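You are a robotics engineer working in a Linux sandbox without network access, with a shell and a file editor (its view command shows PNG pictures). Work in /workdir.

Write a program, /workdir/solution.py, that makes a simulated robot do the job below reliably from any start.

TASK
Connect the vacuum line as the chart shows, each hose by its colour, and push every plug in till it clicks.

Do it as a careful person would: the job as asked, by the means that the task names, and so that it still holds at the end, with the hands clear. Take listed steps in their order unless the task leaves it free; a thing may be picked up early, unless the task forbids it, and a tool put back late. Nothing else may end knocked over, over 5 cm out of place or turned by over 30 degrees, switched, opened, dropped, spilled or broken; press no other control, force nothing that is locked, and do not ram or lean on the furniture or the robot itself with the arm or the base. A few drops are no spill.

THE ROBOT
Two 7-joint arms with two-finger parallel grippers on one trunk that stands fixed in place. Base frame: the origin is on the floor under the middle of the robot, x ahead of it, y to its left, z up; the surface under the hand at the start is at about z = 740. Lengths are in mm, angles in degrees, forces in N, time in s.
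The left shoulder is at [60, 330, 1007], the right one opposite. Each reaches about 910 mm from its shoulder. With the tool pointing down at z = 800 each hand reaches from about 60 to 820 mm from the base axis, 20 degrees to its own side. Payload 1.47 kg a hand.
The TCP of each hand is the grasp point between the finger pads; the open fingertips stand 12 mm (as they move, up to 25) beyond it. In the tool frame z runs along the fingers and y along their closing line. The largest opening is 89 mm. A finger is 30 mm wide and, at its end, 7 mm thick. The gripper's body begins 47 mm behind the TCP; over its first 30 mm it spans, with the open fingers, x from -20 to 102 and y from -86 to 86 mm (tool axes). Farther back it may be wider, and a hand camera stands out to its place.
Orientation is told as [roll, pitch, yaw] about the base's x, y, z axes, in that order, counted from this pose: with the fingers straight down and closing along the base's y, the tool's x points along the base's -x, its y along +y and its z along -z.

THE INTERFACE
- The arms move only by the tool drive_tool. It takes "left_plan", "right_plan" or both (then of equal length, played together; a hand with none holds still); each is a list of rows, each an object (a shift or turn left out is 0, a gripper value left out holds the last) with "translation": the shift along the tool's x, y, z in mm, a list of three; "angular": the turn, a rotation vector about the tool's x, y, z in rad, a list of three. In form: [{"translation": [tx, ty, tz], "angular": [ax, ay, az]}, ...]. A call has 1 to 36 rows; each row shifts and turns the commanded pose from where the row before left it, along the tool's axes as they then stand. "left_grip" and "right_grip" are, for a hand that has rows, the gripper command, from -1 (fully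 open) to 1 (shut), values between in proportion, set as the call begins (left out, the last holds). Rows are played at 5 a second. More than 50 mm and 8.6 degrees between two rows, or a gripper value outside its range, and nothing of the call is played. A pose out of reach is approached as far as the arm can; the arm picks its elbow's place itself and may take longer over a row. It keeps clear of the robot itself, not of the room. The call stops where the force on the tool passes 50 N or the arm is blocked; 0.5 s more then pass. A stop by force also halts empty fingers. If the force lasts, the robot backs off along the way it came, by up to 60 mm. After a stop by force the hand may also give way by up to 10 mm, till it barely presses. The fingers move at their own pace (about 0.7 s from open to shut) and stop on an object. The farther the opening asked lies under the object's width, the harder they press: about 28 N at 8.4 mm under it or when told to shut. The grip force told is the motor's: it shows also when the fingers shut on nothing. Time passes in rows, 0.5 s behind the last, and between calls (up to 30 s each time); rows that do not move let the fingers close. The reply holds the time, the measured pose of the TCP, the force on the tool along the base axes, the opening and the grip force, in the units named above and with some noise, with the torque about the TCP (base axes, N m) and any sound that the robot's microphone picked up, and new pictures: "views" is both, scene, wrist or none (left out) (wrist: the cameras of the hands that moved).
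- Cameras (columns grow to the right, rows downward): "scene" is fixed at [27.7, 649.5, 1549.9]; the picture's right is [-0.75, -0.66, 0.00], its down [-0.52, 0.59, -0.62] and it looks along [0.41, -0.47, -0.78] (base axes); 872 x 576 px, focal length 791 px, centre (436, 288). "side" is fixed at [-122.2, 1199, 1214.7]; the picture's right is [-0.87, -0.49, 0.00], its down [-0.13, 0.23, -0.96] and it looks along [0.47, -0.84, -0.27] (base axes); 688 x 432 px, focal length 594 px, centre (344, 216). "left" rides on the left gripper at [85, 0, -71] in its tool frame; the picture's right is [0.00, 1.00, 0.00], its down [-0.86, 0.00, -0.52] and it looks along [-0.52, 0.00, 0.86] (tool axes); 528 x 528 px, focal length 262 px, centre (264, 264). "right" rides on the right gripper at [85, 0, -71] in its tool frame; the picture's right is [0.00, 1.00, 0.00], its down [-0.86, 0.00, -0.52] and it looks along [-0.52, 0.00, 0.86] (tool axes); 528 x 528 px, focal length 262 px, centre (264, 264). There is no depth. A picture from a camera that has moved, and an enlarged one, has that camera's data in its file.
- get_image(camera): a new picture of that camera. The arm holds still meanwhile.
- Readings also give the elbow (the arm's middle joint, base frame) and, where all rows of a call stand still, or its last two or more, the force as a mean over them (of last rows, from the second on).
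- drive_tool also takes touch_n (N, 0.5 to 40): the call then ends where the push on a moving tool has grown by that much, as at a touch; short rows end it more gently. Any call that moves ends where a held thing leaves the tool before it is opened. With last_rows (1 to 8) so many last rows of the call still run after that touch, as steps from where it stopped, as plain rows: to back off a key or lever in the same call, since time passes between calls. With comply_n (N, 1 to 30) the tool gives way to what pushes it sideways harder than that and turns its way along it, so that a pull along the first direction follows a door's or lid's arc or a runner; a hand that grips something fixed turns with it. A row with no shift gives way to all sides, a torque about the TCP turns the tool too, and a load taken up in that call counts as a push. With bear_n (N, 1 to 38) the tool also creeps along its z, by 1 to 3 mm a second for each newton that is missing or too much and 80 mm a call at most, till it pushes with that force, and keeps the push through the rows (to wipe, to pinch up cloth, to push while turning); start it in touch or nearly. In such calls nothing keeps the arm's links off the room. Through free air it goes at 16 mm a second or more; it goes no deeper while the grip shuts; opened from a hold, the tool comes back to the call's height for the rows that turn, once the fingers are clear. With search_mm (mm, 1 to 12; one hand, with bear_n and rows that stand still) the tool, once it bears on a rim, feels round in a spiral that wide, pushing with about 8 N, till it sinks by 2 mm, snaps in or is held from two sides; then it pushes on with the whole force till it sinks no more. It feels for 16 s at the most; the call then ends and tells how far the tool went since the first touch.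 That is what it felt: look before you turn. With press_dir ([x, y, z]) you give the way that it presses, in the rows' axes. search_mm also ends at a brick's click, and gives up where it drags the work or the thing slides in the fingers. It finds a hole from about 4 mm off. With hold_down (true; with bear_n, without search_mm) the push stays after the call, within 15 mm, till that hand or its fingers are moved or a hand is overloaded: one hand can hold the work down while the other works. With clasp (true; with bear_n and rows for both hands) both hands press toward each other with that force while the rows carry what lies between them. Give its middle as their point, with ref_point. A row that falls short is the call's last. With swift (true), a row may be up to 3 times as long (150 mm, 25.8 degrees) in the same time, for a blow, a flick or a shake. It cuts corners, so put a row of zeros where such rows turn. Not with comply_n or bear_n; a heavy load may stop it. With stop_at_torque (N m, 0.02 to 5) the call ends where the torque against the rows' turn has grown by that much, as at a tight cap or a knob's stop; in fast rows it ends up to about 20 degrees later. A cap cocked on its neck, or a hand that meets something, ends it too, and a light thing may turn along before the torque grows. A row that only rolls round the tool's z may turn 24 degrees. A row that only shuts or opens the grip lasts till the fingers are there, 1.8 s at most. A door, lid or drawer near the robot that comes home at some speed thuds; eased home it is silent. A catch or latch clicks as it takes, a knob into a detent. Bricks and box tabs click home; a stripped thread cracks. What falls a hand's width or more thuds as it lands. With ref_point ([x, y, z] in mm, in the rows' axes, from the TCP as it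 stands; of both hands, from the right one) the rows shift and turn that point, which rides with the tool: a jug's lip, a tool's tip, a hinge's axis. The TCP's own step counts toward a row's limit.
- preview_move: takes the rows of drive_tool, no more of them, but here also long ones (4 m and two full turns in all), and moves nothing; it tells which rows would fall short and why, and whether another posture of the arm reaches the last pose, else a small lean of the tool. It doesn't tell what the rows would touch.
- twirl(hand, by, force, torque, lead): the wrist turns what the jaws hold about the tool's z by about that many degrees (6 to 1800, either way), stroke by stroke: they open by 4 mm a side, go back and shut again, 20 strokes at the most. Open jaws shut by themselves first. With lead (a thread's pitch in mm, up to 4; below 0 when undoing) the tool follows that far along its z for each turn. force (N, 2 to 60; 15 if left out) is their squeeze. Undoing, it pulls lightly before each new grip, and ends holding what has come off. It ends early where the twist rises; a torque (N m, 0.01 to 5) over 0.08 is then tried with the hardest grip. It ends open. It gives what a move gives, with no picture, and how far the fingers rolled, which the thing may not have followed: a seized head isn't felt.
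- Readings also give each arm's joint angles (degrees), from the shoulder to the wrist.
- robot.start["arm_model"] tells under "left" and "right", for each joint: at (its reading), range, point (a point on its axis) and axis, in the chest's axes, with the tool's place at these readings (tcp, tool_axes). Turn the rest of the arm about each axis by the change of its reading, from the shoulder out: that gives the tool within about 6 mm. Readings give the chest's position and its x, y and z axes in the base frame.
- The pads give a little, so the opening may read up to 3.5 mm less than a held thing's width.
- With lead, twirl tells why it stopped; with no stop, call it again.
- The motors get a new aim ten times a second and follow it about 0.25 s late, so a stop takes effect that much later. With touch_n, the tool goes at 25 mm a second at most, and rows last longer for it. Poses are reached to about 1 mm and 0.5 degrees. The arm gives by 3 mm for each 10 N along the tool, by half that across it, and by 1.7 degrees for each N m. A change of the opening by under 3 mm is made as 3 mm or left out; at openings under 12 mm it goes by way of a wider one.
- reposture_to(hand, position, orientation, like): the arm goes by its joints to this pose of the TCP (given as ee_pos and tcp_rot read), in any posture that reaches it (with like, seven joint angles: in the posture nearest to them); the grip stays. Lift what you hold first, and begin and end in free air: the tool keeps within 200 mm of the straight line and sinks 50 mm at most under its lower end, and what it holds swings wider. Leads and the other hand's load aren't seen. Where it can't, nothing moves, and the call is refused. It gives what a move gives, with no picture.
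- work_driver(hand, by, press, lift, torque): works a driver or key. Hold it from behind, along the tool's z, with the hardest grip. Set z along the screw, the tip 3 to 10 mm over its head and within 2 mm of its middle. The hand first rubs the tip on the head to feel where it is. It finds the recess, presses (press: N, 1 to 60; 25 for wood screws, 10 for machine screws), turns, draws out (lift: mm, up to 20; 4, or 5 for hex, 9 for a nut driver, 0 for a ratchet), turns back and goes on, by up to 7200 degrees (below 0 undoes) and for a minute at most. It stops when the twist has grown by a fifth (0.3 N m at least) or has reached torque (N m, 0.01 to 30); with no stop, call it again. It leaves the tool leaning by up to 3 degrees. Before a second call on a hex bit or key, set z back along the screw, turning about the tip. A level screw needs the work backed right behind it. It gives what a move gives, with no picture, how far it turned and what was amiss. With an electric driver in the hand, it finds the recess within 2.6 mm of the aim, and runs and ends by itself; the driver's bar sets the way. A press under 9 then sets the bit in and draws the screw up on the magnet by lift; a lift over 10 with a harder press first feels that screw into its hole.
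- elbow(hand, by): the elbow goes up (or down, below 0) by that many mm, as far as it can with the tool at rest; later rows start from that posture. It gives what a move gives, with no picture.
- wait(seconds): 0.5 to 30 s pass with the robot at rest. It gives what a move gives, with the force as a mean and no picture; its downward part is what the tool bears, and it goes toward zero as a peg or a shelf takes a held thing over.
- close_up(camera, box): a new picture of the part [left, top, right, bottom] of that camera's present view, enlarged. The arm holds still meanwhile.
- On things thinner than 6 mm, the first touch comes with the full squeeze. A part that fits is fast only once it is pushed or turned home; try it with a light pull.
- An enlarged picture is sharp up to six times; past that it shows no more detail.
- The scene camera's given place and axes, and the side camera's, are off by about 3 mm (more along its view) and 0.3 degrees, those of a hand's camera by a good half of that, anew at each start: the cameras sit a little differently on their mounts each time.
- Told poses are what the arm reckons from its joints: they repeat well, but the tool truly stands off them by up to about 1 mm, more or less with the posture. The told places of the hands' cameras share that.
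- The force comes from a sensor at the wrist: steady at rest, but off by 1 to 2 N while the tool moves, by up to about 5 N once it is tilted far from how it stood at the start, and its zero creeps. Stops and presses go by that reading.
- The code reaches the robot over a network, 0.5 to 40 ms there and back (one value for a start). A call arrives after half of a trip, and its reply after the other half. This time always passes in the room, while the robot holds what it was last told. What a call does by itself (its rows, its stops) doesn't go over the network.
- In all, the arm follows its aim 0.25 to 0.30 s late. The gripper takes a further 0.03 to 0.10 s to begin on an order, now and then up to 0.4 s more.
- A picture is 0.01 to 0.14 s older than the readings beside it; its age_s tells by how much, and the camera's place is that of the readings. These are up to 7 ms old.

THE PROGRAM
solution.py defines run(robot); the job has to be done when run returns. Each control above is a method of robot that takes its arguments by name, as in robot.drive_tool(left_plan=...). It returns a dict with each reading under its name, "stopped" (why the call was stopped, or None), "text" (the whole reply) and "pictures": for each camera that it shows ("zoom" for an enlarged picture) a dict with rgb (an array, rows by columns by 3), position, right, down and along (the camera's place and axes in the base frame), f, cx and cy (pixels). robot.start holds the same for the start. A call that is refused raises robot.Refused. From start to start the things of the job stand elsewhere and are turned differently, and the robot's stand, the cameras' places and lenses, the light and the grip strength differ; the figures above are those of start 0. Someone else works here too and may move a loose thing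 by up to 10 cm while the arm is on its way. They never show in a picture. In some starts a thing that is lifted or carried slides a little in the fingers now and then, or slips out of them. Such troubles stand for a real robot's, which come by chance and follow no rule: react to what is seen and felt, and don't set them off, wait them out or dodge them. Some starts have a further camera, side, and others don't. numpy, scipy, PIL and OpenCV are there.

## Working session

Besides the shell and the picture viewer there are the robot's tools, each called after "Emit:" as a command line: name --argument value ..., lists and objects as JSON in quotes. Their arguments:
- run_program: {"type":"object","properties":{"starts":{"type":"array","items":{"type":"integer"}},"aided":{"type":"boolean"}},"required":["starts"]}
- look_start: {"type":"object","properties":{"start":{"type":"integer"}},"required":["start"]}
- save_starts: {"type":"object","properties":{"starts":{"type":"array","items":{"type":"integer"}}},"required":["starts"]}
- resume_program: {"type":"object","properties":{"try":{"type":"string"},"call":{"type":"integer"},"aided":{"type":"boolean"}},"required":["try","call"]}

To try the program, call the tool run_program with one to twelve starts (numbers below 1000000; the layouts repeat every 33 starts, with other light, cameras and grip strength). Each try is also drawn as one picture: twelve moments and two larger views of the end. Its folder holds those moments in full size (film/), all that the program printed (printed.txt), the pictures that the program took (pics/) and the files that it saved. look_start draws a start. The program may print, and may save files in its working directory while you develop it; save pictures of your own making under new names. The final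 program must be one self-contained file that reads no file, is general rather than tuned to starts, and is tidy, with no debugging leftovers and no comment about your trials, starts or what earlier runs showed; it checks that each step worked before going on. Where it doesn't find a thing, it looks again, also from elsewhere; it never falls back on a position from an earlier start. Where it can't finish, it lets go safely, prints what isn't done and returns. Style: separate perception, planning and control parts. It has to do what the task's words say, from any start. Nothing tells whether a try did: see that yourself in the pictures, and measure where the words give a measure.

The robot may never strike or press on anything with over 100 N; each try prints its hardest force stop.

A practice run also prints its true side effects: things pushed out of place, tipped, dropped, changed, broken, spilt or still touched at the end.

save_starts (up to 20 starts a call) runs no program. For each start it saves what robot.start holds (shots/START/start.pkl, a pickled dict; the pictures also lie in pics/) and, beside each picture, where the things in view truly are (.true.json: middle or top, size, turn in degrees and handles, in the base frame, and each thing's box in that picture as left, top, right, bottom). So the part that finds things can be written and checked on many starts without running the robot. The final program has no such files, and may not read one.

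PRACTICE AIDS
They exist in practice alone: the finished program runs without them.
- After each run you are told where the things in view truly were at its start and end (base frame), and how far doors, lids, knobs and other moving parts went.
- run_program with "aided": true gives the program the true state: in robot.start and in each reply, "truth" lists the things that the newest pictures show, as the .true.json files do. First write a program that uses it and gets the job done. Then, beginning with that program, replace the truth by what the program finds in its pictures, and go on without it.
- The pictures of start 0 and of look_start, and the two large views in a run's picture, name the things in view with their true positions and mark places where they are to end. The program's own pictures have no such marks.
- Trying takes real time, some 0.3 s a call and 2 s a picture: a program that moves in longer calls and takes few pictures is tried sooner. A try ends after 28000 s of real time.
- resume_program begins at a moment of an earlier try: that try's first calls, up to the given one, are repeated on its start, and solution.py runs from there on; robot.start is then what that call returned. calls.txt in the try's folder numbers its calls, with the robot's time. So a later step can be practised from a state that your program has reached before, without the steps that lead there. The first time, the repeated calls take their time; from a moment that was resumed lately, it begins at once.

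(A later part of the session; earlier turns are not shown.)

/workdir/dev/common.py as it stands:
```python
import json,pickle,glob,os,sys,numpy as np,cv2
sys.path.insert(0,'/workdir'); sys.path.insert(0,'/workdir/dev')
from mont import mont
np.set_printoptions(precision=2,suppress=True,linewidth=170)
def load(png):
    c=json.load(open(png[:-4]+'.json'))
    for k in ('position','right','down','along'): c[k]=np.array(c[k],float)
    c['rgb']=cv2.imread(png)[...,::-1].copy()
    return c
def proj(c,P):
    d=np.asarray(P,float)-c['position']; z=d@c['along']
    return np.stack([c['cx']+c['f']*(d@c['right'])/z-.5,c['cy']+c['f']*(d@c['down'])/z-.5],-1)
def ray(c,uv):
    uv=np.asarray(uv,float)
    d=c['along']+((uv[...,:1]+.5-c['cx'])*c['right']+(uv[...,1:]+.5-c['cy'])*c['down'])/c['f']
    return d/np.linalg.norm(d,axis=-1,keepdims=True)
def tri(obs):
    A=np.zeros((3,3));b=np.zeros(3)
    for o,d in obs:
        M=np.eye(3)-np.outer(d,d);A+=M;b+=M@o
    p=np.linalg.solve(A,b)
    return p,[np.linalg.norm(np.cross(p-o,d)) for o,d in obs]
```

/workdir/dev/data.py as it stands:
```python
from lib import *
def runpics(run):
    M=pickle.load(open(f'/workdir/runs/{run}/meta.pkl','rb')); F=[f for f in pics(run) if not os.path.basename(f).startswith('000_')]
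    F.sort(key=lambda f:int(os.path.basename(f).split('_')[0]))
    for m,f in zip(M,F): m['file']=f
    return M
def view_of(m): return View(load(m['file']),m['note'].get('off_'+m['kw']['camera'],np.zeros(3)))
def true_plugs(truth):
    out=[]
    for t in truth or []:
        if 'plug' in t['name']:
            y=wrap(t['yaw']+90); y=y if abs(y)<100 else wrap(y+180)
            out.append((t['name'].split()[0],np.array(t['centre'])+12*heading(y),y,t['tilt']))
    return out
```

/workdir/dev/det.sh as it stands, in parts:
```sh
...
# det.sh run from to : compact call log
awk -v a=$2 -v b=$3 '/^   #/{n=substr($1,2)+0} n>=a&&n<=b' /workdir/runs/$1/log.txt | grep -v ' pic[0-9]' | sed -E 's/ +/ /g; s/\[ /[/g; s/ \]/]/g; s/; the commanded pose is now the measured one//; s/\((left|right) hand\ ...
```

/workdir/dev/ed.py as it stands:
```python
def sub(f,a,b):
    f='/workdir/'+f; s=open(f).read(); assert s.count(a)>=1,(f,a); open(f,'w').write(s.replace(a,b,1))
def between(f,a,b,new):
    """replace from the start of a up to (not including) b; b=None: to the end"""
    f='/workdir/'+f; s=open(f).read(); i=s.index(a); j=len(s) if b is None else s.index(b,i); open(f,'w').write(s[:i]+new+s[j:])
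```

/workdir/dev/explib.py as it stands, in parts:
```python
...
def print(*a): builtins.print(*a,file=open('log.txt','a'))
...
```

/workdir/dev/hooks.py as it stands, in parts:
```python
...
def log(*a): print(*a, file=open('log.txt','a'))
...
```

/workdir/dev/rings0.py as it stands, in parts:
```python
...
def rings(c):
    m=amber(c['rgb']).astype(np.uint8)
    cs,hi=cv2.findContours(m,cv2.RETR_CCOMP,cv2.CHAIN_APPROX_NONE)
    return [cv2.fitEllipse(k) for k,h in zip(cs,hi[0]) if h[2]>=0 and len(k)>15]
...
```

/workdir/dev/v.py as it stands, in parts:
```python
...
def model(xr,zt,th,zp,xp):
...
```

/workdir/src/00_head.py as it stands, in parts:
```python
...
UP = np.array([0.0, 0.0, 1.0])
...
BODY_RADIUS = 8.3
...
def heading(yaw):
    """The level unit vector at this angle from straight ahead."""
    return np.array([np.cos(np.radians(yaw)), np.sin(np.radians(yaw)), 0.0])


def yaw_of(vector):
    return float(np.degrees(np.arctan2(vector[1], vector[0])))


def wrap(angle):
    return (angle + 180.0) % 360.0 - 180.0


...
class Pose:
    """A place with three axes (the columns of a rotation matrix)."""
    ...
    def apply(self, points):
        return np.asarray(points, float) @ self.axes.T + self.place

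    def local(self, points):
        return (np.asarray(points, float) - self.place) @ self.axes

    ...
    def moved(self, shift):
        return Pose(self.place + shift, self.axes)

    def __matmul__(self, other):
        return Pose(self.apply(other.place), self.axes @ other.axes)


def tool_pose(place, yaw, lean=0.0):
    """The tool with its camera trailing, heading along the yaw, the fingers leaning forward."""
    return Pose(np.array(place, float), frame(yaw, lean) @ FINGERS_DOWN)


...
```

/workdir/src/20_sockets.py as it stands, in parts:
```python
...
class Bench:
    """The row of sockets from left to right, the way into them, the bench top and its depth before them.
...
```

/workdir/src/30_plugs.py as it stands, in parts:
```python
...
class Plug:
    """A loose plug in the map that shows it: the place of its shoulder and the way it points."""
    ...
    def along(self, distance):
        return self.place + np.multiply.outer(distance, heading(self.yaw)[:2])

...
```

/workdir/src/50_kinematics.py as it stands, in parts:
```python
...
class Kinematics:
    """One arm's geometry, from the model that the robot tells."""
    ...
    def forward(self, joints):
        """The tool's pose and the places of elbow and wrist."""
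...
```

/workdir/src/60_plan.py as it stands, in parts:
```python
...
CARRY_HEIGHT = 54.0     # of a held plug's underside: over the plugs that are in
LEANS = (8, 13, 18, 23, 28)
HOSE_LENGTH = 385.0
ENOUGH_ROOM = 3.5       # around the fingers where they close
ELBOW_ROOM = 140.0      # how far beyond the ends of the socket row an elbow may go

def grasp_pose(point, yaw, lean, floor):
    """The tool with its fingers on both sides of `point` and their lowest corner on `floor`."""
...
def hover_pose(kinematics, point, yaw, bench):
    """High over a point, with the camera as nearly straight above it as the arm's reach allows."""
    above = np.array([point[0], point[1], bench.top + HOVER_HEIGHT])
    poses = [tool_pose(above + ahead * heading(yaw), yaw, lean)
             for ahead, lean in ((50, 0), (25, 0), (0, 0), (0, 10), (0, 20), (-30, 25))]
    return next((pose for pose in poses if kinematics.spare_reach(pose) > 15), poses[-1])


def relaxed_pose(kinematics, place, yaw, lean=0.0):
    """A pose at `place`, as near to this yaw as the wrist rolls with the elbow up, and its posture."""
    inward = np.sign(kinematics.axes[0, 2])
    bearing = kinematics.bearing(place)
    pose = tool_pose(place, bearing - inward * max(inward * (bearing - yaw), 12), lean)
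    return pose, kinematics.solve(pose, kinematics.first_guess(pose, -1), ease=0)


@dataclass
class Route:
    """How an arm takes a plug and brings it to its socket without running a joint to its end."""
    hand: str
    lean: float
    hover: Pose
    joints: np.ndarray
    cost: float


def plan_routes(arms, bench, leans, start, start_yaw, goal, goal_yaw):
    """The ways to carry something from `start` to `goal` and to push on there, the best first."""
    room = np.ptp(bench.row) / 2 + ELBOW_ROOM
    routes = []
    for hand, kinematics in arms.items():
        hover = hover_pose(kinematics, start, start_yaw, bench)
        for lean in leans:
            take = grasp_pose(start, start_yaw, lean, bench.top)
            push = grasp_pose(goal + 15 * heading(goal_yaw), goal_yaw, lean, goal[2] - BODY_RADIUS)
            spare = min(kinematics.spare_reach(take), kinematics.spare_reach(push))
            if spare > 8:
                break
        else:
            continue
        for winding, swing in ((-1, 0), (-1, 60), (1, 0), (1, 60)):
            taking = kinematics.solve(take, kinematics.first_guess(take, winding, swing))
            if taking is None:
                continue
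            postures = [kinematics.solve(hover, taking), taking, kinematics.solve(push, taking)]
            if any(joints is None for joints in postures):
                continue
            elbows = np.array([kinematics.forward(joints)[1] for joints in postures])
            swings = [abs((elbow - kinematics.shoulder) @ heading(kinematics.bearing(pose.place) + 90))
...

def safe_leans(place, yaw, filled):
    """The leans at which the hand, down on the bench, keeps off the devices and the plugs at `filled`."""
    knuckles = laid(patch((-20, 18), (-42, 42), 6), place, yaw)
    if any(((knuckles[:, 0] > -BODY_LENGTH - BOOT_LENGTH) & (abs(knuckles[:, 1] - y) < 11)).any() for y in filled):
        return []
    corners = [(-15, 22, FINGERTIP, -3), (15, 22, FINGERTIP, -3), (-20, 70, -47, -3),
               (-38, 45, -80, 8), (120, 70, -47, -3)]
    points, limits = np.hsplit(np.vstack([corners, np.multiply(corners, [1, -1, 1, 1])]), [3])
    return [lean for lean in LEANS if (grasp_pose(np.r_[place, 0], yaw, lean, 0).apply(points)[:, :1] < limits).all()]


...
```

```bash
cd /workdir; cat > dev/qh.sh <<'E'
#!/bin/bash
# qh.sh run from to : joints history
awk -v a=$2 -v b=$3 '/^   #/{n=substr($1,2)+0} n>=a&&n<=b' /workdir/runs/$1/log.txt | grep ' q \[' | sed -E 's/ +/ /g; s/\[ /[/g; s/ \]/]/g; s/ F \[[^]]*\] w [0-9.]+ [0-9.]+//; s/\.[0-9]?([] ])/\1/g' | cut -c1-${4:-110}
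E
bash dev/qh.sh 013_start51 301 325 | awk '!/ press /||c++%4==0'; grep BENCH runs/013_start51/log.txt | cut -c1-60
cat > dev/elb.py <<'E'
import re,glob,sys,numpy as np
def nums(s): return np.array([float(x) for x in s.split()])
def calls(run):
    B=None; out=[]
    for l in open(run+'/log.txt'):
        m=re.match(r'BENCH \[(.*?)\] (\S+)',l)
        if m: B=(nums(m[1]),float(m[2]))
        m=re.match(r'   #(\d+) t=(\S+) (\w+) (\w) (\S+) \[(.*?)\] \[(.*?)\] F .* q \[(.*?)\] e \[(.*?)\]',l)
        if m and B: 
            e=nums(m[9]); y=np.radians(B[1]); ey=(e-B[0])[:2]@[-np.sin(y),np.cos(y)]
            out.append(dict(n=int(m[1]),t=float(m[2]),kind=m[3],h=m[4],who=m[5],p=nums(m[6]),r=nums(m[7]),q=nums(m[8]),e=e,ey=ey,B=B,lean='leant' in l))
    return out
if __name__=='__main__':
  for run in sorted(sum((glob.glob(f'/workdir/runs/{a}_*') for a in sys.argv[1:]),[])):
    try: C=calls(run)
    except Exception: continue
    if not C: continue
    r=min(C,key=lambda c:c['ey']); l=max(C,key=lambda c:c['ey'])
    if r['ey']<-480 or l['ey']>500: print(run[-12:],r['B'][0][:2].round(),r['B'][1],'R',round(r['ey']),r['n'],r['who'],int(r['q'][6]),'L',round(l['ey']),l['n'],l['who'],int(l['q'][6]),'LEANT'*any(c['lean'] for c in C))
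E
python3 dev/elb.py 010 012 013; grep -l "leant" runs/*/log.txt
```

```text
 #302 t=473 rep r reposture [517 -370 954] [-0 -0 -48] q [-22 -1 16 120 0 61 -137] e [107 -332 1301]
 #304 t=475 dri r descend [480 -329 871] [0 -7 -47] q [-24 -5 26 141 -6 38 -126] e [88 -317 1303]
 #305 t=480 dri r descend [480 -329 767] [-0 -7 -47] q [-22 12 21 143 -27 23 -109] e [170 -354 1282]
 #306 t=482 dri r descend [480 -328 760] [-0 -8 -47] q [-21 14 20 142 -30 22 -106] e [176 -355 1280] stopped i
 #307 t=483 dri r take [480 -328 761] [-0 -8 -47] q [-21 14 20 142 -30 22 -106] e [176 -355 1280]
 #309 t=484 dri r plug_in [480 -329 763] [-0 -8 -47] q [-21 13 20 143 -29 22 -107] e [173 -354 1281]
 #310 t=487 dri r plug_in [481 -329 814] [-0 -8 -47] q [-24 4 25 143 -16 30 -117] e [131 -337 1296]
 #311 t=489 dri r plug_in [512 -355 814] [0 -10 -5] q [-31 8 27 141 -10 22 -170] e [145 -353 1291]
 #312 t=491 dri r plug_in [514 -356 785] [0 -10 -5] q [-29 13 24 141 -17 18 -165] e [168 -366 1282]
 #314 t=492 dri r aim [517 -355 791] [0 -9 -5] q [-29 12 25 139 -15 21 -167] e [166 -365 1283]
 #315 t=495 dri r insert [529 -356 791] [0 -9 -5] q [-29 14 24 136 -16 22 -166] e [175 -368 1279] stopped in r
 #316 t=496 dri r press [532 -356 792] [0 -9 -5] q [-28 15 24 136 -16 22 -166] e [177 -369 1278]
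 #320 t=499 dri r press [540 -357 792] [0 -8 -5] q [-28 16 24 133 -16 24 -166] e [183 -372 1274] heard: snap
 #323 t=503 dri r withdraw [541 -357 792] [0 -8 -5] q [-28 16 24 133 -16 24 -166] e [183 -372 1275]
 #324 t=506 dri r withdraw [536 -357 859] [0 -8 -5] q [-32 6 29 133 -5 34 -174] e [138 -349 1294]
 #325 t=509 dri r withdraw [536 -358 860] [0 -8 -5] q [-83 38 85 128 -53 51 -141] e [135 -508 1234] the right 
BENCH [599.   11.8 735.8] -5.4 inf true top 733.7 [array([ 0
BENCH [600.6  11.9 734.2] -5.4 300.0 true top 733.7 [array([
/010_start34 [516. -58.] 0.8 R -518 771 pull_free -140 L 446 390 reposture -150 
/010_start40 [512.  68.] 3.4 R -510 146 connect 52 L 476 109 withdraw -128 
/010_start41 [515. -89.] 0.0 R -521 403 descend -132 L 468 286 reposture -151 
/010_start42 [682.   2.] 13.7 R -210 245 reposture -165 L 580 70 connect -113 
/010_start43 [536.  95.] 5.0 R -404 362 insert -146 L 566 86 connect -124 
/010_start44 [720. -21.] -6.2 R -531 263 descend -125 L 399 175 aim -170 
s/010_start5 [788.  45.] 3.1 R -471 35 descend -151 L 539 58 descend -135 
/012_start34 [517. -58.] 0.7 R -562 290 plug_in -145 L 448 25 withdraw -135 
/012_start40 [514.  69.] 3.3 R -511 123 plug_in 51 L 511 84 withdraw -138 
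/012_start44 [724. -20.] -6.2 R -529 214 descend -125 L 424 132 plug_in -164 
/013_start46 [560. -37.] -8.7 R -531 54 withdraw -152 L 348 63 descend 148 
/013_start47 [652. -46.] -5.3 R -432 261 withdraw -168 L 533 66 plug_in -131 
/013_start48 [706. -23.] 13.7 R -238 206 reposture -168 L 638 109 withdraw -110 
/013_start49 [508.  74.] 2.0 R -435 174 reposture -151 L 554 98 plug_in -117 
/013_start51 [601.  12.] -5.4 R -561 325 withdraw -141 L 289 22 descend -163 LEANT
/013_start53 [634. -15.] 1.5 R -533 306 plug_in -136 L 365 25 withdraw -149 
/013_start55 [564.  -6.] 7.6 R -358 426 withdraw -159 L 597 145 withdraw -142 
/013_start56 [584.   8.] 9.4 R -457 183 descend -123 L 596 53 withdraw -142 
/013_start57 [558. -51.] 2.8 R -546 212 plug_in -145 L 451 25 withdraw -141 
runs/013_start51/log.txt
```

```bash
cd /workdir; ls runs/013_start51 runs/013_start51/film; python3 -c "
import cv2,glob
f=sorted(glob.glob('runs/013_start51/film/*'))
a=cv2.imread('start0/pics/000_side.png'); b=cv2.imread(f[-1]); b=cv2.resize(b,(int(b.shape[1]*a.shape[0]/b.shape[0]),a.shape[0]))
cv2.imwrite('view/m.png',cv2.hconcat([a,b]))"
```

```text
runs/013_start51:
calls.txt
film
film.png
log.txt
meta.pkl
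pics
printed.txt
solution.py

runs/013_start51/film:
00_0s.png
01_27s.png
02_55s.png
03_83s.png
04_109s.png
05_146s.png
06_176s.png
07_221s.png
08_278s.png
09_343s.png
10_424s.png
11_514s.png
```

View /workdir/view/m.png

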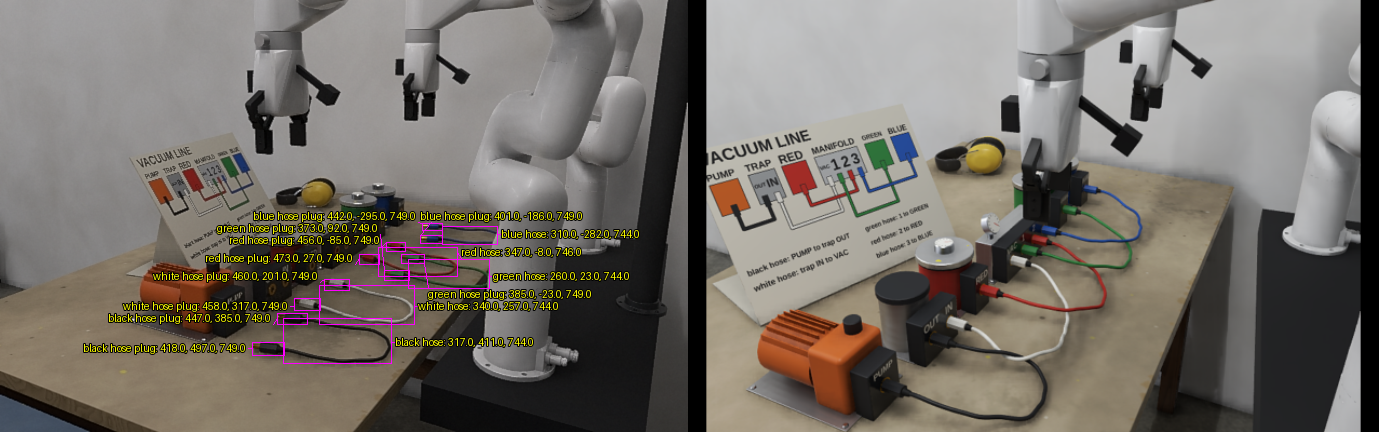

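```bash
cd /workdir/dev; cat lib.py | head -20; cat > ikfit.py <<'E'
from lib import *
from elb import calls
import glob
def kin(s,hand):
    st=pickle.load(open(f'/workdir/shots/{s}/start.pkl','rb'))
    chest = Pose(np.array(st["chest position"], float), np.array(st["chest axes"], float).T)
    return Kinematics(st['arm_model'][hand],chest)
K={h[0]:kin(0,h) for h in('left','right')}
def err(a,b): return np.r_[(b.place-a.place)/1000,Rotation.from_matrix(b.axes@a.axes.T).as_rotvec()]
def jac(k,q):
    p=k.forward(q)[0]
    return np.array([err(p,k.forward(q+d)[0]) for d in 0.01*np.eye(7)]).T/0.01
def follow(k,q,target,n=12):
    p0=k.forward(q)[0]; e=err(p0,target); Q=[q]
    for i in range(1,n+1):
        t=Pose(p0.place+e[:3]*1000*i/n,Rotation.from_rotvec(e[3:]*i/n).as_matrix()@p0.axes)
        for _ in range(2): q=q+np.linalg.pinv(jac(k,q))@err(k.forward(q)[0],t)
        Q.append(q)
    return np.array(Q)
if __name__=='__main__':
    np.set_printoptions(precision=0,suppress=True,linewidth=200)
    print(K['r'].low,K['r'].high,K['l'].low,K['l'].high)
    tot=0;E=[]
    for run in sorted(sum((glob.glob(f'/workdir/runs/{a}') for a in sys.argv[1:]),[])):
        last={}
        for c in calls(run):
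            a=last.get(c['h']); last[c['h']]=c
            if a is None or c['kind']!='dri' or abs(c['q']-a['q']).max()<4: continue
            k=K[c['h']]; Q=follow(k,a['q'],k.forward(c['q'])[0]); d=abs(Q[-1]-c['q']).max(); E.append(d)
            if d>10: print(run[-7:],c['n'],c['h'],c['who'][:7],a['q'].astype(int),'pred',Q[-1].round().astype(int),'got',c['q'].astype(int),round(a['ey']),round(c['ey']))
    print(len(E),np.percentile(E,[50,75,90,95]))
E
python3 ikfit.py 013_start51 012_start34 013_start57 013_start53 012_start44 | sed -E 's/ +/ /g; s/\[ /[/g' | tail -60
```

```text
from common import *
import time
exec(''.join(open(f).read() for f in sorted(glob.glob('/workdir/src/[0-9]*.py'))),globals())
def pics(run): return sorted(glob.glob(f'/workdir/runs/{run}/pics/*.png'))
[-175. -116. -175. -3. -175. -95. -175.] [175. 118. 175. 181. 175. 178. 175.] [-175. -116. -175. -3. -175. -95. -175.] [175. 118. 175. 181. 175. 178. 175.]
start44 297 r withdra [57 35 -53 112 41 30 168] pred [97 18 -93 122 20 39 182] got [94 35 -95 120 43 47 166] -226 -208
start51 171 l withdra [58 28 -56 116 34 44 157] pred [76 -17 -66 124 -20 55 196] got [109 22 -110 124 26 57 161] 164 165
start51 325 r withdra [-32 6 29 133 -5 34 -174] pred [-32 6 29 132 -6 34 -174] got [-83 38 85 128 -53 51 -141] -403 -561
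start53 251 r plug_in [123 -13 -110 139 -14 30 148] pred [148 -20 -132 128 -25 32 188] got [175 -14 -159 129 -7 29 175] -347 -294
413 [0. 1. 1. 4.]
```

```bash
cd /workdir/dev; cat ed.py
cat > ../src/50_kinematics.py <<'E'
# ======================================================================================
# Planning
# ======================================================================================

class Kinematics:
    """One arm's geometry, from the model that the robot tells."""
    SHOULDER, ELBOW, WRIST = 0, 3, 5

    def __init__(self, model, chest):
        self.rest = np.array(model["at"], float)
        self.low, self.high = np.array(model["range"], float).T
        self.points = chest.apply(model["point"])
        self.axes = np.array(model["axis"], float) @ chest.axes.T
        self.tool = chest @ Pose(np.array(model["tcp"], float), np.array(model["tool_axes"], float).T)
        self.shoulder, elbow, wrist = self.points[[self.SHOULDER, self.ELBOW, self.WRIST]]
        self.length = np.linalg.norm(elbow - self.shoulder) + np.linalg.norm(wrist - elbow)
        self.wrist_in_tool = self.tool.local(wrist)

    def forward(self, joints):
        """The tool's pose, and the place and the axis of each joint."""
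        turns = Rotation.from_rotvec(self.axes * np.radians(joints - self.rest)[:, None]).as_matrix()
        part, places, axes = Pose(np.zeros(3), np.eye(3)), [], []
        for turn, point, axis in zip(turns, self.points, self.axes):
            places.append(part.apply(point))
            axes.append(part.axes @ axis)
            part = part @ Pose(point - turn @ point, turn)
        return part @ self.tool, np.array(places), np.array(axes)

    def elbow(self, joints):
        return self.forward(joints)[1][self.ELBOW]

    def spare_reach(self, tool):
        """How much farther the arm could stretch at this pose of the tool."""
        shoulder = tool.local(self.shoulder)
        across = np.hypot(*shoulder[:2]) - np.hypot(*self.wrist_in_tool[:2])
        return self.length - np.hypot(across, shoulder[2] - self.wrist_in_tool[2])

    def spare_turn(self, postures):
        """How near any joint comes to an end of its range."""
        return np.minimum(postures - self.low, self.high - postures).min()

    def bearing(self, place):
        return yaw_of(place - self.shoulder)

    def solve(self, tool, swing=0.0):
        """The posture for a pose of the tool with the elbow up and swung this far to the left; or None."""
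        def residuals(joints):
            pose, places, _ = self.forward(joints)
            left = (places[self.ELBOW] - self.shoulder) @ heading(self.bearing(places[self.WRIST]) + 90)
            return np.r_[pose.place - tool.place, 200 * (pose.axes - tool.axes).ravel(), 0.1 * (left - swing)]

        bearing, twist = self.bearing(tool.place), np.clip(swing, -70, 70)
        roll = bearing - yaw_of(tool.axes[:, 0])
        fit = least_squares(residuals, [bearing + twist, 0.25 * abs(swing), -twist, 100, 0, 80, roll], max_nfev=60)
        return wrap(fit.x) if np.linalg.norm(fit.fun) < 2 and self.spare_turn(wrap(fit.x)) > 3 else None

    def follow(self, joints, targets):
        """The postures on the straight ways from pose to pose: the arm turns its joints as little as can be."""
        postures = [joints]
        for target, steps in product(targets, range(6, 0, -1)):
            tool, places, axes = self.forward(postures[-1])
            way = np.r_[target.place - tool.place, Rotation.from_matrix(target.axes @ tool.axes.T).as_rotvec()]
            jacobian = np.hstack([np.cross(axes, tool.place - places), axes]).T
            postures.append(postures[-1] + np.degrees(np.linalg.pinv(jacobian) @ way) / steps)
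        return np.array(postures)


E
python3 - <<'E'
from ed import *
between('60_plan','def relaxed_pose','def safe_leans','''def relaxed_pose(kinematics, place, yaw, lean=0.0):
    """A pose at `place`, as near to this yaw as the wrist rolls with the elbow up, and its posture."""
    pose = tool_pose(place, min(yaw, kinematics.bearing(place) - 12), lean)
    return pose, kinematics.solve(pose)


@dataclass
class Route:
    """How an arm takes a plug and brings it to its socket without running a joint to its end."""
    hand: str
    lean: float
    hover: Pose
    joints: np.ndarray
    cost: float


def plan_routes(arms, bench, leans, start, start_yaw, goal, goal_yaw):
    """The ways to carry something from `start` to `goal`, push on there and rise again, the best first.

    A joint at its end makes the arm throw its elbow out, and beyond the bench there may be a wall.
    """
    routes = []
    for hand, kinematics in arms.items():
        hover = hover_pose(kinematics, start, start_yaw, bench)
        for lean in leans:
            take = grasp_pose(start, start_yaw, lean, bench.top)
            push = grasp_pose(goal + 15 * heading(goal_yaw), goal_yaw, lean, goal[2] - BODY_RADIUS)
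            reach = min(kinematics.spare_reach(take), kinematics.spare_reach(push))
            if reach > 8:
                break
        else:
            continue
        way = [take.moved(150 * UP), take, take.moved(CARRY_HEIGHT * UP),
               push.moved(25 * UP - 40 * heading(goal_yaw)), push, push.moved(185 * UP - 60 * heading(bench.yaw))]
        room = max(np.ptp(bench.row) / 2 + ELBOW_ROOM, abs(bench.pose.local(kinematics.shoulder)[1]) + 10)
        for swing in range(-180, 181, 30):
            joints = kinematics.solve(hover, swing)
            if joints is None:
                continue
            postures = kinematics.follow(joints, way)
            turn = kinematics.spare_turn(postures)
            out = abs(bench.pose.local([kinematics.elbow(posture) for posture in postures[::3]])[:, 1]).max()
            if turn > 5:
                cost = (lean + 0.05 * abs(swing) + 0.02 * abs(np.diff(postures, axis=0)).sum() - 0.03 * reach
                        + max(0.0, 18 - turn) ** 2 / 5 + max(0.0, out - room) / 2 + 4 * (joints[-1] > 0))
                routes.append(Route(hand, lean, hover, joints, cost))
    return sorted(routes, key=lambda route: route.cost)


''')
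sub('60_plan','ELBOW_ROOM = 140.0      # how far beyond the ends of the socket row an elbow may go','ELBOW_ROOM = 80.0       # how far beyond the ends of the socket row an elbow is free to go')
E
cat > rt.py <<'E'
from data import *
from ikfit import K
import time
arms={'left':K['l'],'right':K['r']}
rows=[];seen=set()
for run in sorted(sum((glob.glob(f'/workdir/runs/{a}') for a in sys.argv[1:]),[])):
    M=pickle.load(open(run+'/meta.pkl','rb'))
    for m in M:
        n=m['note']
        if 'step' not in n or 'plug' not in n or (run,n['step']) in seen or n['step']>14: continue
        seen.add((run,n['step'])); b=Bench(*n['bench'][:3]); p=Plug(None,0,*n['plug'])
        leans=safe_leans(p.along(-26),p.yaw,[]) or LEANS
        goal=b.rings[n['socket']]-22*heading(b.yaw); start=b.point(p.along(-22)); t=time.process_time()
        R=plan_routes(arms,b,leans,start,p.yaw+b.yaw,goal,b.yaw); t=time.process_time()-t
        if not R: print(run[-7:],n['step'],n['socket'],p.place.round(),round(p.yaw),'NONE'); continue
        r=R[0];k=arms[r.hand]
        take=grasp_pose(start,p.yaw+b.yaw,r.lean,b.top); push=grasp_pose(goal,b.yaw,r.lean,goal[2]-8.3)
        Q=k.follow(r.joints,[take.moved(150*UP),take,take.moved(54*UP),push.moved(25*UP-30*heading(b.yaw)),push,push.moved(185*UP-50*heading(b.yaw))])
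        E=np.array([k.elbow(q) for q in Q]); ey=b.pose.local(E)[:,1]; sw=(E-k.shoulder)@heading(k.bearing(start)+90)
        rows.append((t,k.spare_turn(Q),abs(sw).max(),r.joints[6]>0,ey.min(),ey.max()))
        if k.spare_turn(Q)<11 or ey.min()<-470 or abs(sw).max()>215: print(run[-7:],n['step'],n['socket'],round(p.yaw),r.hand[0],r.lean,r.joints.round().astype(int),'turn',round(k.spare_turn(Q)),'ey',round(ey.min()),'sw',round(sw[abs(sw).argmax()]),'ez',round(E[:,2].min()))
rows=np.array(rows,float); np.set_printoptions(precision=2,suppress=True); print(len(rows),rows.mean(0),rows.min(0),rows.max(0))
E
OMP_NUM_THREADS=1 timeout 550 python3 rt.py '012_*' '013_*'
```

```text
def sub(f,a,b):
    f='/workdir/'+f; s=open(f).read(); assert s.count(a)>=1,(f,a); open(f,'w').write(s.replace(a,b,1))
def between(f,a,b,new):
    """replace from the start of a up to (not including) b; b=None: to the end"""
    f='/workdir/'+f; s=open(f).read(); i=s.index(a); j=len(s) if b is None else s.index(b,i); open(f,'w').write(s[:i]+new+s[j:])Traceback (most recent call last):
  File "<stdin>", line 2, in <module>
  File "/workdir/dev/ed.py", line 5, in between
    f='/workdir/'+f; s=open(f).read(); i=s.index(a); j=len(s) if b is None else s.index(b,i); open(f,'w').write(s[:i]+new+s[j:])
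                       ~~~~^^^
FileNotFoundError: [Errno 2] No such file or directory: '/workdir/60_plan'
Traceback (most recent call last):
  File "/workdir/dev/rt.py", line 14, in <module>
    R=plan_routes(arms,b,leans,start,p.yaw+b.yaw,goal,b.yaw); t=time.process_time()-t
  File "<string>", line 772, in plan_routes
AttributeError: 'Kinematics' object has no attribute 'first_guess'
```

```bash
cd /workdir/dev; cat > ed.py <<'E'
import glob
def path(f): return '/workdir/'+f if '.' in f else glob.glob(f'/workdir/src/{f}*.py')[0]
def sub(f,a,b):
    f=path(f); s=open(f).read(); assert s.count(a)>=1,(f,a); open(f,'w').write(s.replace(a,b,1))
def between(f,a,b,new):
    """replace from the start of a up to (not including) b; b=None: to the end"""
    f=path(f); s=open(f).read(); i=s.index(a); j=len(s) if b is None else s.index(b,i); open(f,'w').write(s[:i]+new+s[j:])
E
python3 - <<'E'
from ed import *
between('60_plan','def relaxed_pose','def safe_leans','''def relaxed_pose(kinematics, place, yaw, lean=0.0):
    """A pose at `place`, as near to this yaw as the wrist rolls with the elbow up, and its posture."""
    pose = tool_pose(place, min(yaw, kinematics.bearing(place) - 12), lean)
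    return pose, kinematics.solve(pose)


@dataclass
class Route:
    """How an arm takes a plug and brings it to its socket without running a joint to its end."""
    hand: str
    lean: float
    hover: Pose
    joints: np.ndarray
    cost: float


def plan_routes(arms, bench, leans, start, start_yaw, goal, goal_yaw):
    """The ways to carry something from `start` to `goal`, push on there and rise again, the best first.

    A joint at its end makes the arm throw its elbow out, and beyond the bench there may be a wall.
    """
    routes = []
    for hand, kinematics in arms.items():
        hover = hover_pose(kinematics, start, start_yaw, bench)
        for lean in leans:
            take = grasp_pose(start, start_yaw, lean, bench.top)
            push = grasp_pose(goal + 15 * heading(goal_yaw), goal_yaw, lean, goal[2] - BODY_RADIUS)
            reach = min(kinematics.spare_reach(take), kinematics.spare_reach(push))
            if reach > 8:
                break
        else:
            continue
        way = [take.moved(150 * UP), take, take.moved(CARRY_HEIGHT * UP),
               push.moved(25 * UP - 40 * heading(goal_yaw)), push, push.moved(185 * UP - 60 * heading(bench.yaw))]
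        room = max(np.ptp(bench.row) / 2 + ELBOW_ROOM, abs(bench.pose.local(kinematics.shoulder)[1]) + 10)
        for swing in range(-180, 181, 30):
            joints = kinematics.solve(hover, swing)
            if joints is None:
                continue
            postures = kinematics.follow(joints, way)
            turn = kinematics.spare_turn(postures)
            out = abs(bench.pose.local([kinematics.elbow(posture) for posture in postures[::3]])[:, 1]).max()
            if turn > 5:
                cost = (lean + 0.05 * abs(swing) + 0.02 * abs(np.diff(postures, axis=0)).sum() - 0.03 * reach
                        + max(0.0, 18 - turn) ** 2 / 5 + max(0.0, out - room) / 2 + 4 * (joints[-1] > 0))
                routes.append(Route(hand, lean, hover, joints, cost))
    return sorted(routes, key=lambda route: route.cost)


''')
sub('60_plan','ELBOW_ROOM = 140.0      # how far beyond the ends of the socket row an elbow may go','ELBOW_ROOM = 80.0       # how far beyond the ends of the socket row an elbow is free to go')
E
OMP_NUM_THREADS=1 timeout 550 python3 rt.py '012_*' '013_*' | sed -E 's/ +/ /g'
```

```text
start34 1 0 16 l 8 [-94 -42 72 125 41 75 156] turn 19 ey 174 sw -217 ez 1209
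start34 8 7 14 r 8 [ 93 42 -105 123 42 75 135] turn 12 ey -84 sw 234 ez 1188
start34 9 7 18 r 8 [ 96 42 -107 125 41 75 132] turn 12 ey -95 sw 232 ez 1191
start37 4 0 [-181. 419.] 61 NONE
start37 5 9 -4 r 8 [ 81 50 -94 107 50 82 154] turn 21 ey -165 sw 238 ez 1153
start39 0 9 -10 r 8 [ 80 46 -97 114 47 78 156] turn 19 ey -117 sw 227 ez 1179
start40 2 0 34 l 8 [-101 -41 63 131 37 75 160] turn 15 ey 61 sw -215 ez 1201
start40 3 9 -31 r 8 [-110 45 134 143 -32 75 -109] turn 13 ey -562 sw -163 ez 1228
start46 0 9 -30 r 8 [-119 35 124 136 -31 69 -119] turn 20 ey -535 sw -158 ez 1245
start47 7 9 -63 r 8 [-108 27 102 119 -28 69 -106] turn 12 ey -497 sw -147 ez 1214
start48 10 5 38 r 8 [ 64 74 -100 71 77 104 119] turn 18 ey 36 sw 221 ez 1017
start48 11 5 42 r 8 [ 67 74 -101 78 76 104 111] turn 18 ey 48 sw 228 ez 1017
start50 0 2 -16 l 8 [ 81 48 -95 111 48 80 139] turn 20 ey 71 sw -230 ez 1154
start50 1 1 10 l 8 [-94 -42 76 123 42 75 157] turn 18 ey 96 sw -219 ez 1189
start50 4 9 -24 r 8 [ -86 41 110 128 -40 73 -117] turn 22 ey -535 sw -214 ez 1178
start51 9 9 -43 r 8 [ -92 27 97 119 -29 67 -114] turn 22 ey -531 sw -146 ez 1239
start52 5 8 1 r 8 [ -23 73 99 65 -78 105 -142] turn 25 ey -433 sw -226 ez 1016
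start53 3 0 -2 l 8 [-104 -45 79 116 45 79 140] turn 31 ey 147 sw -216 ez 1167
start53 4 1 -34 l 8 [ 87 51 -96 105 51 84 128] turn 21 ey 111 sw -227 ez 1128
start53 5 9 7 r 8 [ 90 44 -102 117 44 79 144] turn 31 ey -144 sw 217 ez 1165
start53 7 7 52 r 8 [ 96 47 -98 112 47 81 111] turn 11 ey -95 sw 226 ez 1124
start53 8 7 14 r 13 [ 55 59 -83 71 58 93 150] turn 14 ey -124 sw 249 ez 1108
start54 4 0 41 l 8 [ 31 73 -102 77 75 105 165] turn 10 ey 33 sw -248 ez 1003
start54 6 9 -52 r 8 [ -53 9 52 111 -8 64 -118] turn 12 ey -541 sw -122 ez 1221
start55 0 9 -14 r 8 [ 67 56 -95 100 56 89 153] turn 22 ey -75 sw 252 ez 1115
start55 3 0 30 l 8 [-134 46 137 145 -31 74 -120] turn 9 ey 451 sw 165 ez 1209
start56 6 9 0 r 8 [ 65 49 -94 109 50 81 128] turn 45 ey -98 sw 220 ez 1144
start56 9 7 32 r 8 [ 86 49 -94 108 50 81 117] turn 19 ey -48 sw 245 ez 1125
start56 10 7 32 r 8 [ 86 49 -94 108 50 81 117] turn 19 ey -48 sw 245 ez 1125
start56 11 7 34 r 8 [ 86 49 -94 108 50 81 115] turn 19 ey -47 sw 246 ez 1124
start56 12 7 35 r 8 [ 86 49 -94 108 50 81 115] turn 19 ey -47 sw 246 ez 1124
start56 13 7 43 r 8 [ 94 45 -99 116 46 77 107] turn 17 ey -66 sw 239 ez 1138
start57 6 7 4 r 8 [ 61 54 -95 102 54 87 132] turn 20 ey -84 sw 272 ez 1126
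start57 7 9 -37 r 8 [ -84 39 89 107 -41 77 -129] turn 13 ey -482 sw -209 ez 1185
213 [ 0.31 28.44 101.23 0.22 -45.05 32.28] [ 0.12 8.56 6.67 0. -561.54 -469.48] [ 0.66 57.33 272.43 1. 479.15 580.83]
```

```bash
cd /workdir/dev; python3 - <<'E'
from ed import *
sub('00_head','''    def __matmul__''','''    def turned(self, point, axis, angle):
        """This pose turned about the axis through the point."""
        turn = Rotation.from_rotvec(axis * angle, degrees=True).as_matrix()
        return Pose(point - turn @ point, turn) @ self

    def __matmul__''')
between('60_plan','@dataclass\nclass Route','def safe_leans','''@dataclass
class Route:
    """How an arm takes a plug and brings it to its socket, rolled about its pin if that eases the wrist."""
    hand: str
    lean: float
    roll: float
    hover: Pose
    joints: np.ndarray
    cost: float


def awkwardness(kinematics, postures, bench):
    """The cost of a run of postures.

    A joint at its end makes the arm throw its elbow out, and beside the bench there may be a wall.
    """
    places = bench.pose.local([kinematics.shoulder] + [kinematics.elbow(joints) for joints in postures[::3]])
    room = max(np.ptp(bench.row) / 2 + ELBOW_ROOM, abs(places[0, 1]) + 10)
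    return (0.02 * abs(np.diff(postures, axis=0)).sum() + max(0.0, 18 - kinematics.spare_turn(postures)) ** 2 / 5
            + max(0.0, abs(places[:, 1]).max() - room) / 2 + 4 * (postures[0, -1] > 0))


def plan_routes(arms, bench, leans, rolls, start, start_yaw, goal, goal_yaw):
    """The ways to carry something from `start` to `goal`, push on there and rise again, the best first."""
    routes = []
    for hand, kinematics in arms.items():
        hover = hover_pose(kinematics, start, start_yaw, bench)
        for lean in leans:
            take = grasp_pose(start, start_yaw, lean, bench.top)
            upright = grasp_pose(goal + 15 * heading(goal_yaw), goal_yaw, lean, goal[2] - BODY_RADIUS)
            reach = min(kinematics.spare_reach(take), kinematics.spare_reach(upright))
            if reach > 8:
                break
        else:
            continue
        for swing in range(-180, 181, 30):
            joints = kinematics.solve(hover, swing)
            if joints is None:
                continue
            taking = kinematics.follow(joints, [take.moved(150 * UP), take, take.moved(CARRY_HEIGHT * UP)])
            for roll in rolls:
                push = upright.turned(goal, heading(goal_yaw), roll)
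                way = [push.moved(25 * UP - 40 * heading(goal_yaw)), push, push.moved(70 * UP)]
                postures = np.vstack([taking, kinematics.follow(taking[-1], way)])
                cost = lean + 0.4 * abs(roll) + 0.08 * abs(swing) - 0.03 * reach + awkwardness(kinematics, postures, bench)
                if kinematics.spare_turn(postures) > 4 and kinematics.spare_reach(push) > 8:
                    routes.append(Route(hand, lean, roll, hover, joints, cost))
    return sorted(routes, key=lambda route: route.cost)


''')
sub('60_plan','LEANS = (8, 13, 18, 23, 28)\n','LEANS = (8, 13, 18, 23, 28)\nROLLS = (0, -8, 8, -16, 16)\n')
sub('dev/rt.py','plan_routes(arms,b,leans,','plan_routes(arms,b,leans,ROLLS,')
sub('dev/rt.py','goal[2]-8.3)','goal[2]-8.3).turned(goal,heading(b.yaw),r.roll)')
sub('dev/rt.py','push.moved(185*UP-50*heading(b.yaw))','push.moved(70*UP)')
sub('dev/rt.py','r.lean,r.joints','r.lean,r.roll,r.joints')
sub('dev/rt.py','ey.max()))','ey.max(),r.roll!=0,Q[:,5].min()))')
E
OMP_NUM_THREADS=1 timeout 550 python3 rt.py '012_*' '013_*' | sed -E 's/ +/ /g'
```

```text
start34 1 0 16 l 8 0 [-94 -42 72 125 41 75 156] turn 19 ey 174 sw -217 ez 1209
start34 8 7 14 r 8 0 [ 93 42 -105 123 42 75 135] turn 18 ey -84 sw 234 ez 1188
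start34 9 7 18 r 8 0 [ 96 42 -107 125 41 75 132] turn 18 ey -95 sw 232 ez 1191
start37 4 0 61 l 8 16 [ -33 -30 0 147 0 63 -148] turn 6 ey 211 sw -18 ez 1254
start40 1 1 3 l 8 8 [ 27 -25 -24 139 -11 65 -164] turn 11 ey 273 sw 74 ez 1259
start40 3 9 -31 r 8 -16 [ 13 -30 0 145 0 65 -139] turn 10 ey -398 sw -28 ez 1262
start48 11 5 42 r 8 0 [ 67 74 -101 78 76 104 111] turn 17 ey 41 sw 228 ez 1017
start49 4 9 -8 r 8 -8 [ 23 -17 -19 136 -6 60 -166] turn 9 ey -435 sw -43 ez 1284
start50 1 1 10 l 8 0 [-94 -42 76 123 42 75 157] turn 18 ey 96 sw -219 ez 1189
start51 9 9 -43 r 8 -16 [ -95 20 96 120 -22 64 -120] turn 37 ey -495 sw -115 ez 1243
start52 5 8 1 r 8 0 [ -23 73 99 65 -78 105 -142] turn 24 ey -433 sw -226 ez 1016
start53 7 7 52 r 8 0 [ 96 47 -98 112 47 81 111] turn 15 ey -95 sw 226 ez 1124
start53 8 7 14 r 13 0 [ 55 59 -83 71 58 93 150] turn 18 ey -124 sw 249 ez 1108
start54 6 9 -52 r 8 -16 [ 47 9 -52 111 8 64 -130] turn 9 ey -431 sw 87 ez 1232
start55 3 0 30 l 8 8 [ -6 -32 0 147 0 65 -149] turn 5 ey 386 sw -17 ez 1244
start57 6 7 4 r 8 0 [ 61 41 -87 103 42 78 138] turn 18 ey -114 sw 234 ez 1187
214 [ 0.51 27.7 73.15 0.18 -41.63 20.65 0.21 35.04] [ 0.21 4.75 5.08 0. -494.81 -395.68 0. 8.41] [ 0.8 60.72 249.4 1. 469.32 513.04 1. 83.51]
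```

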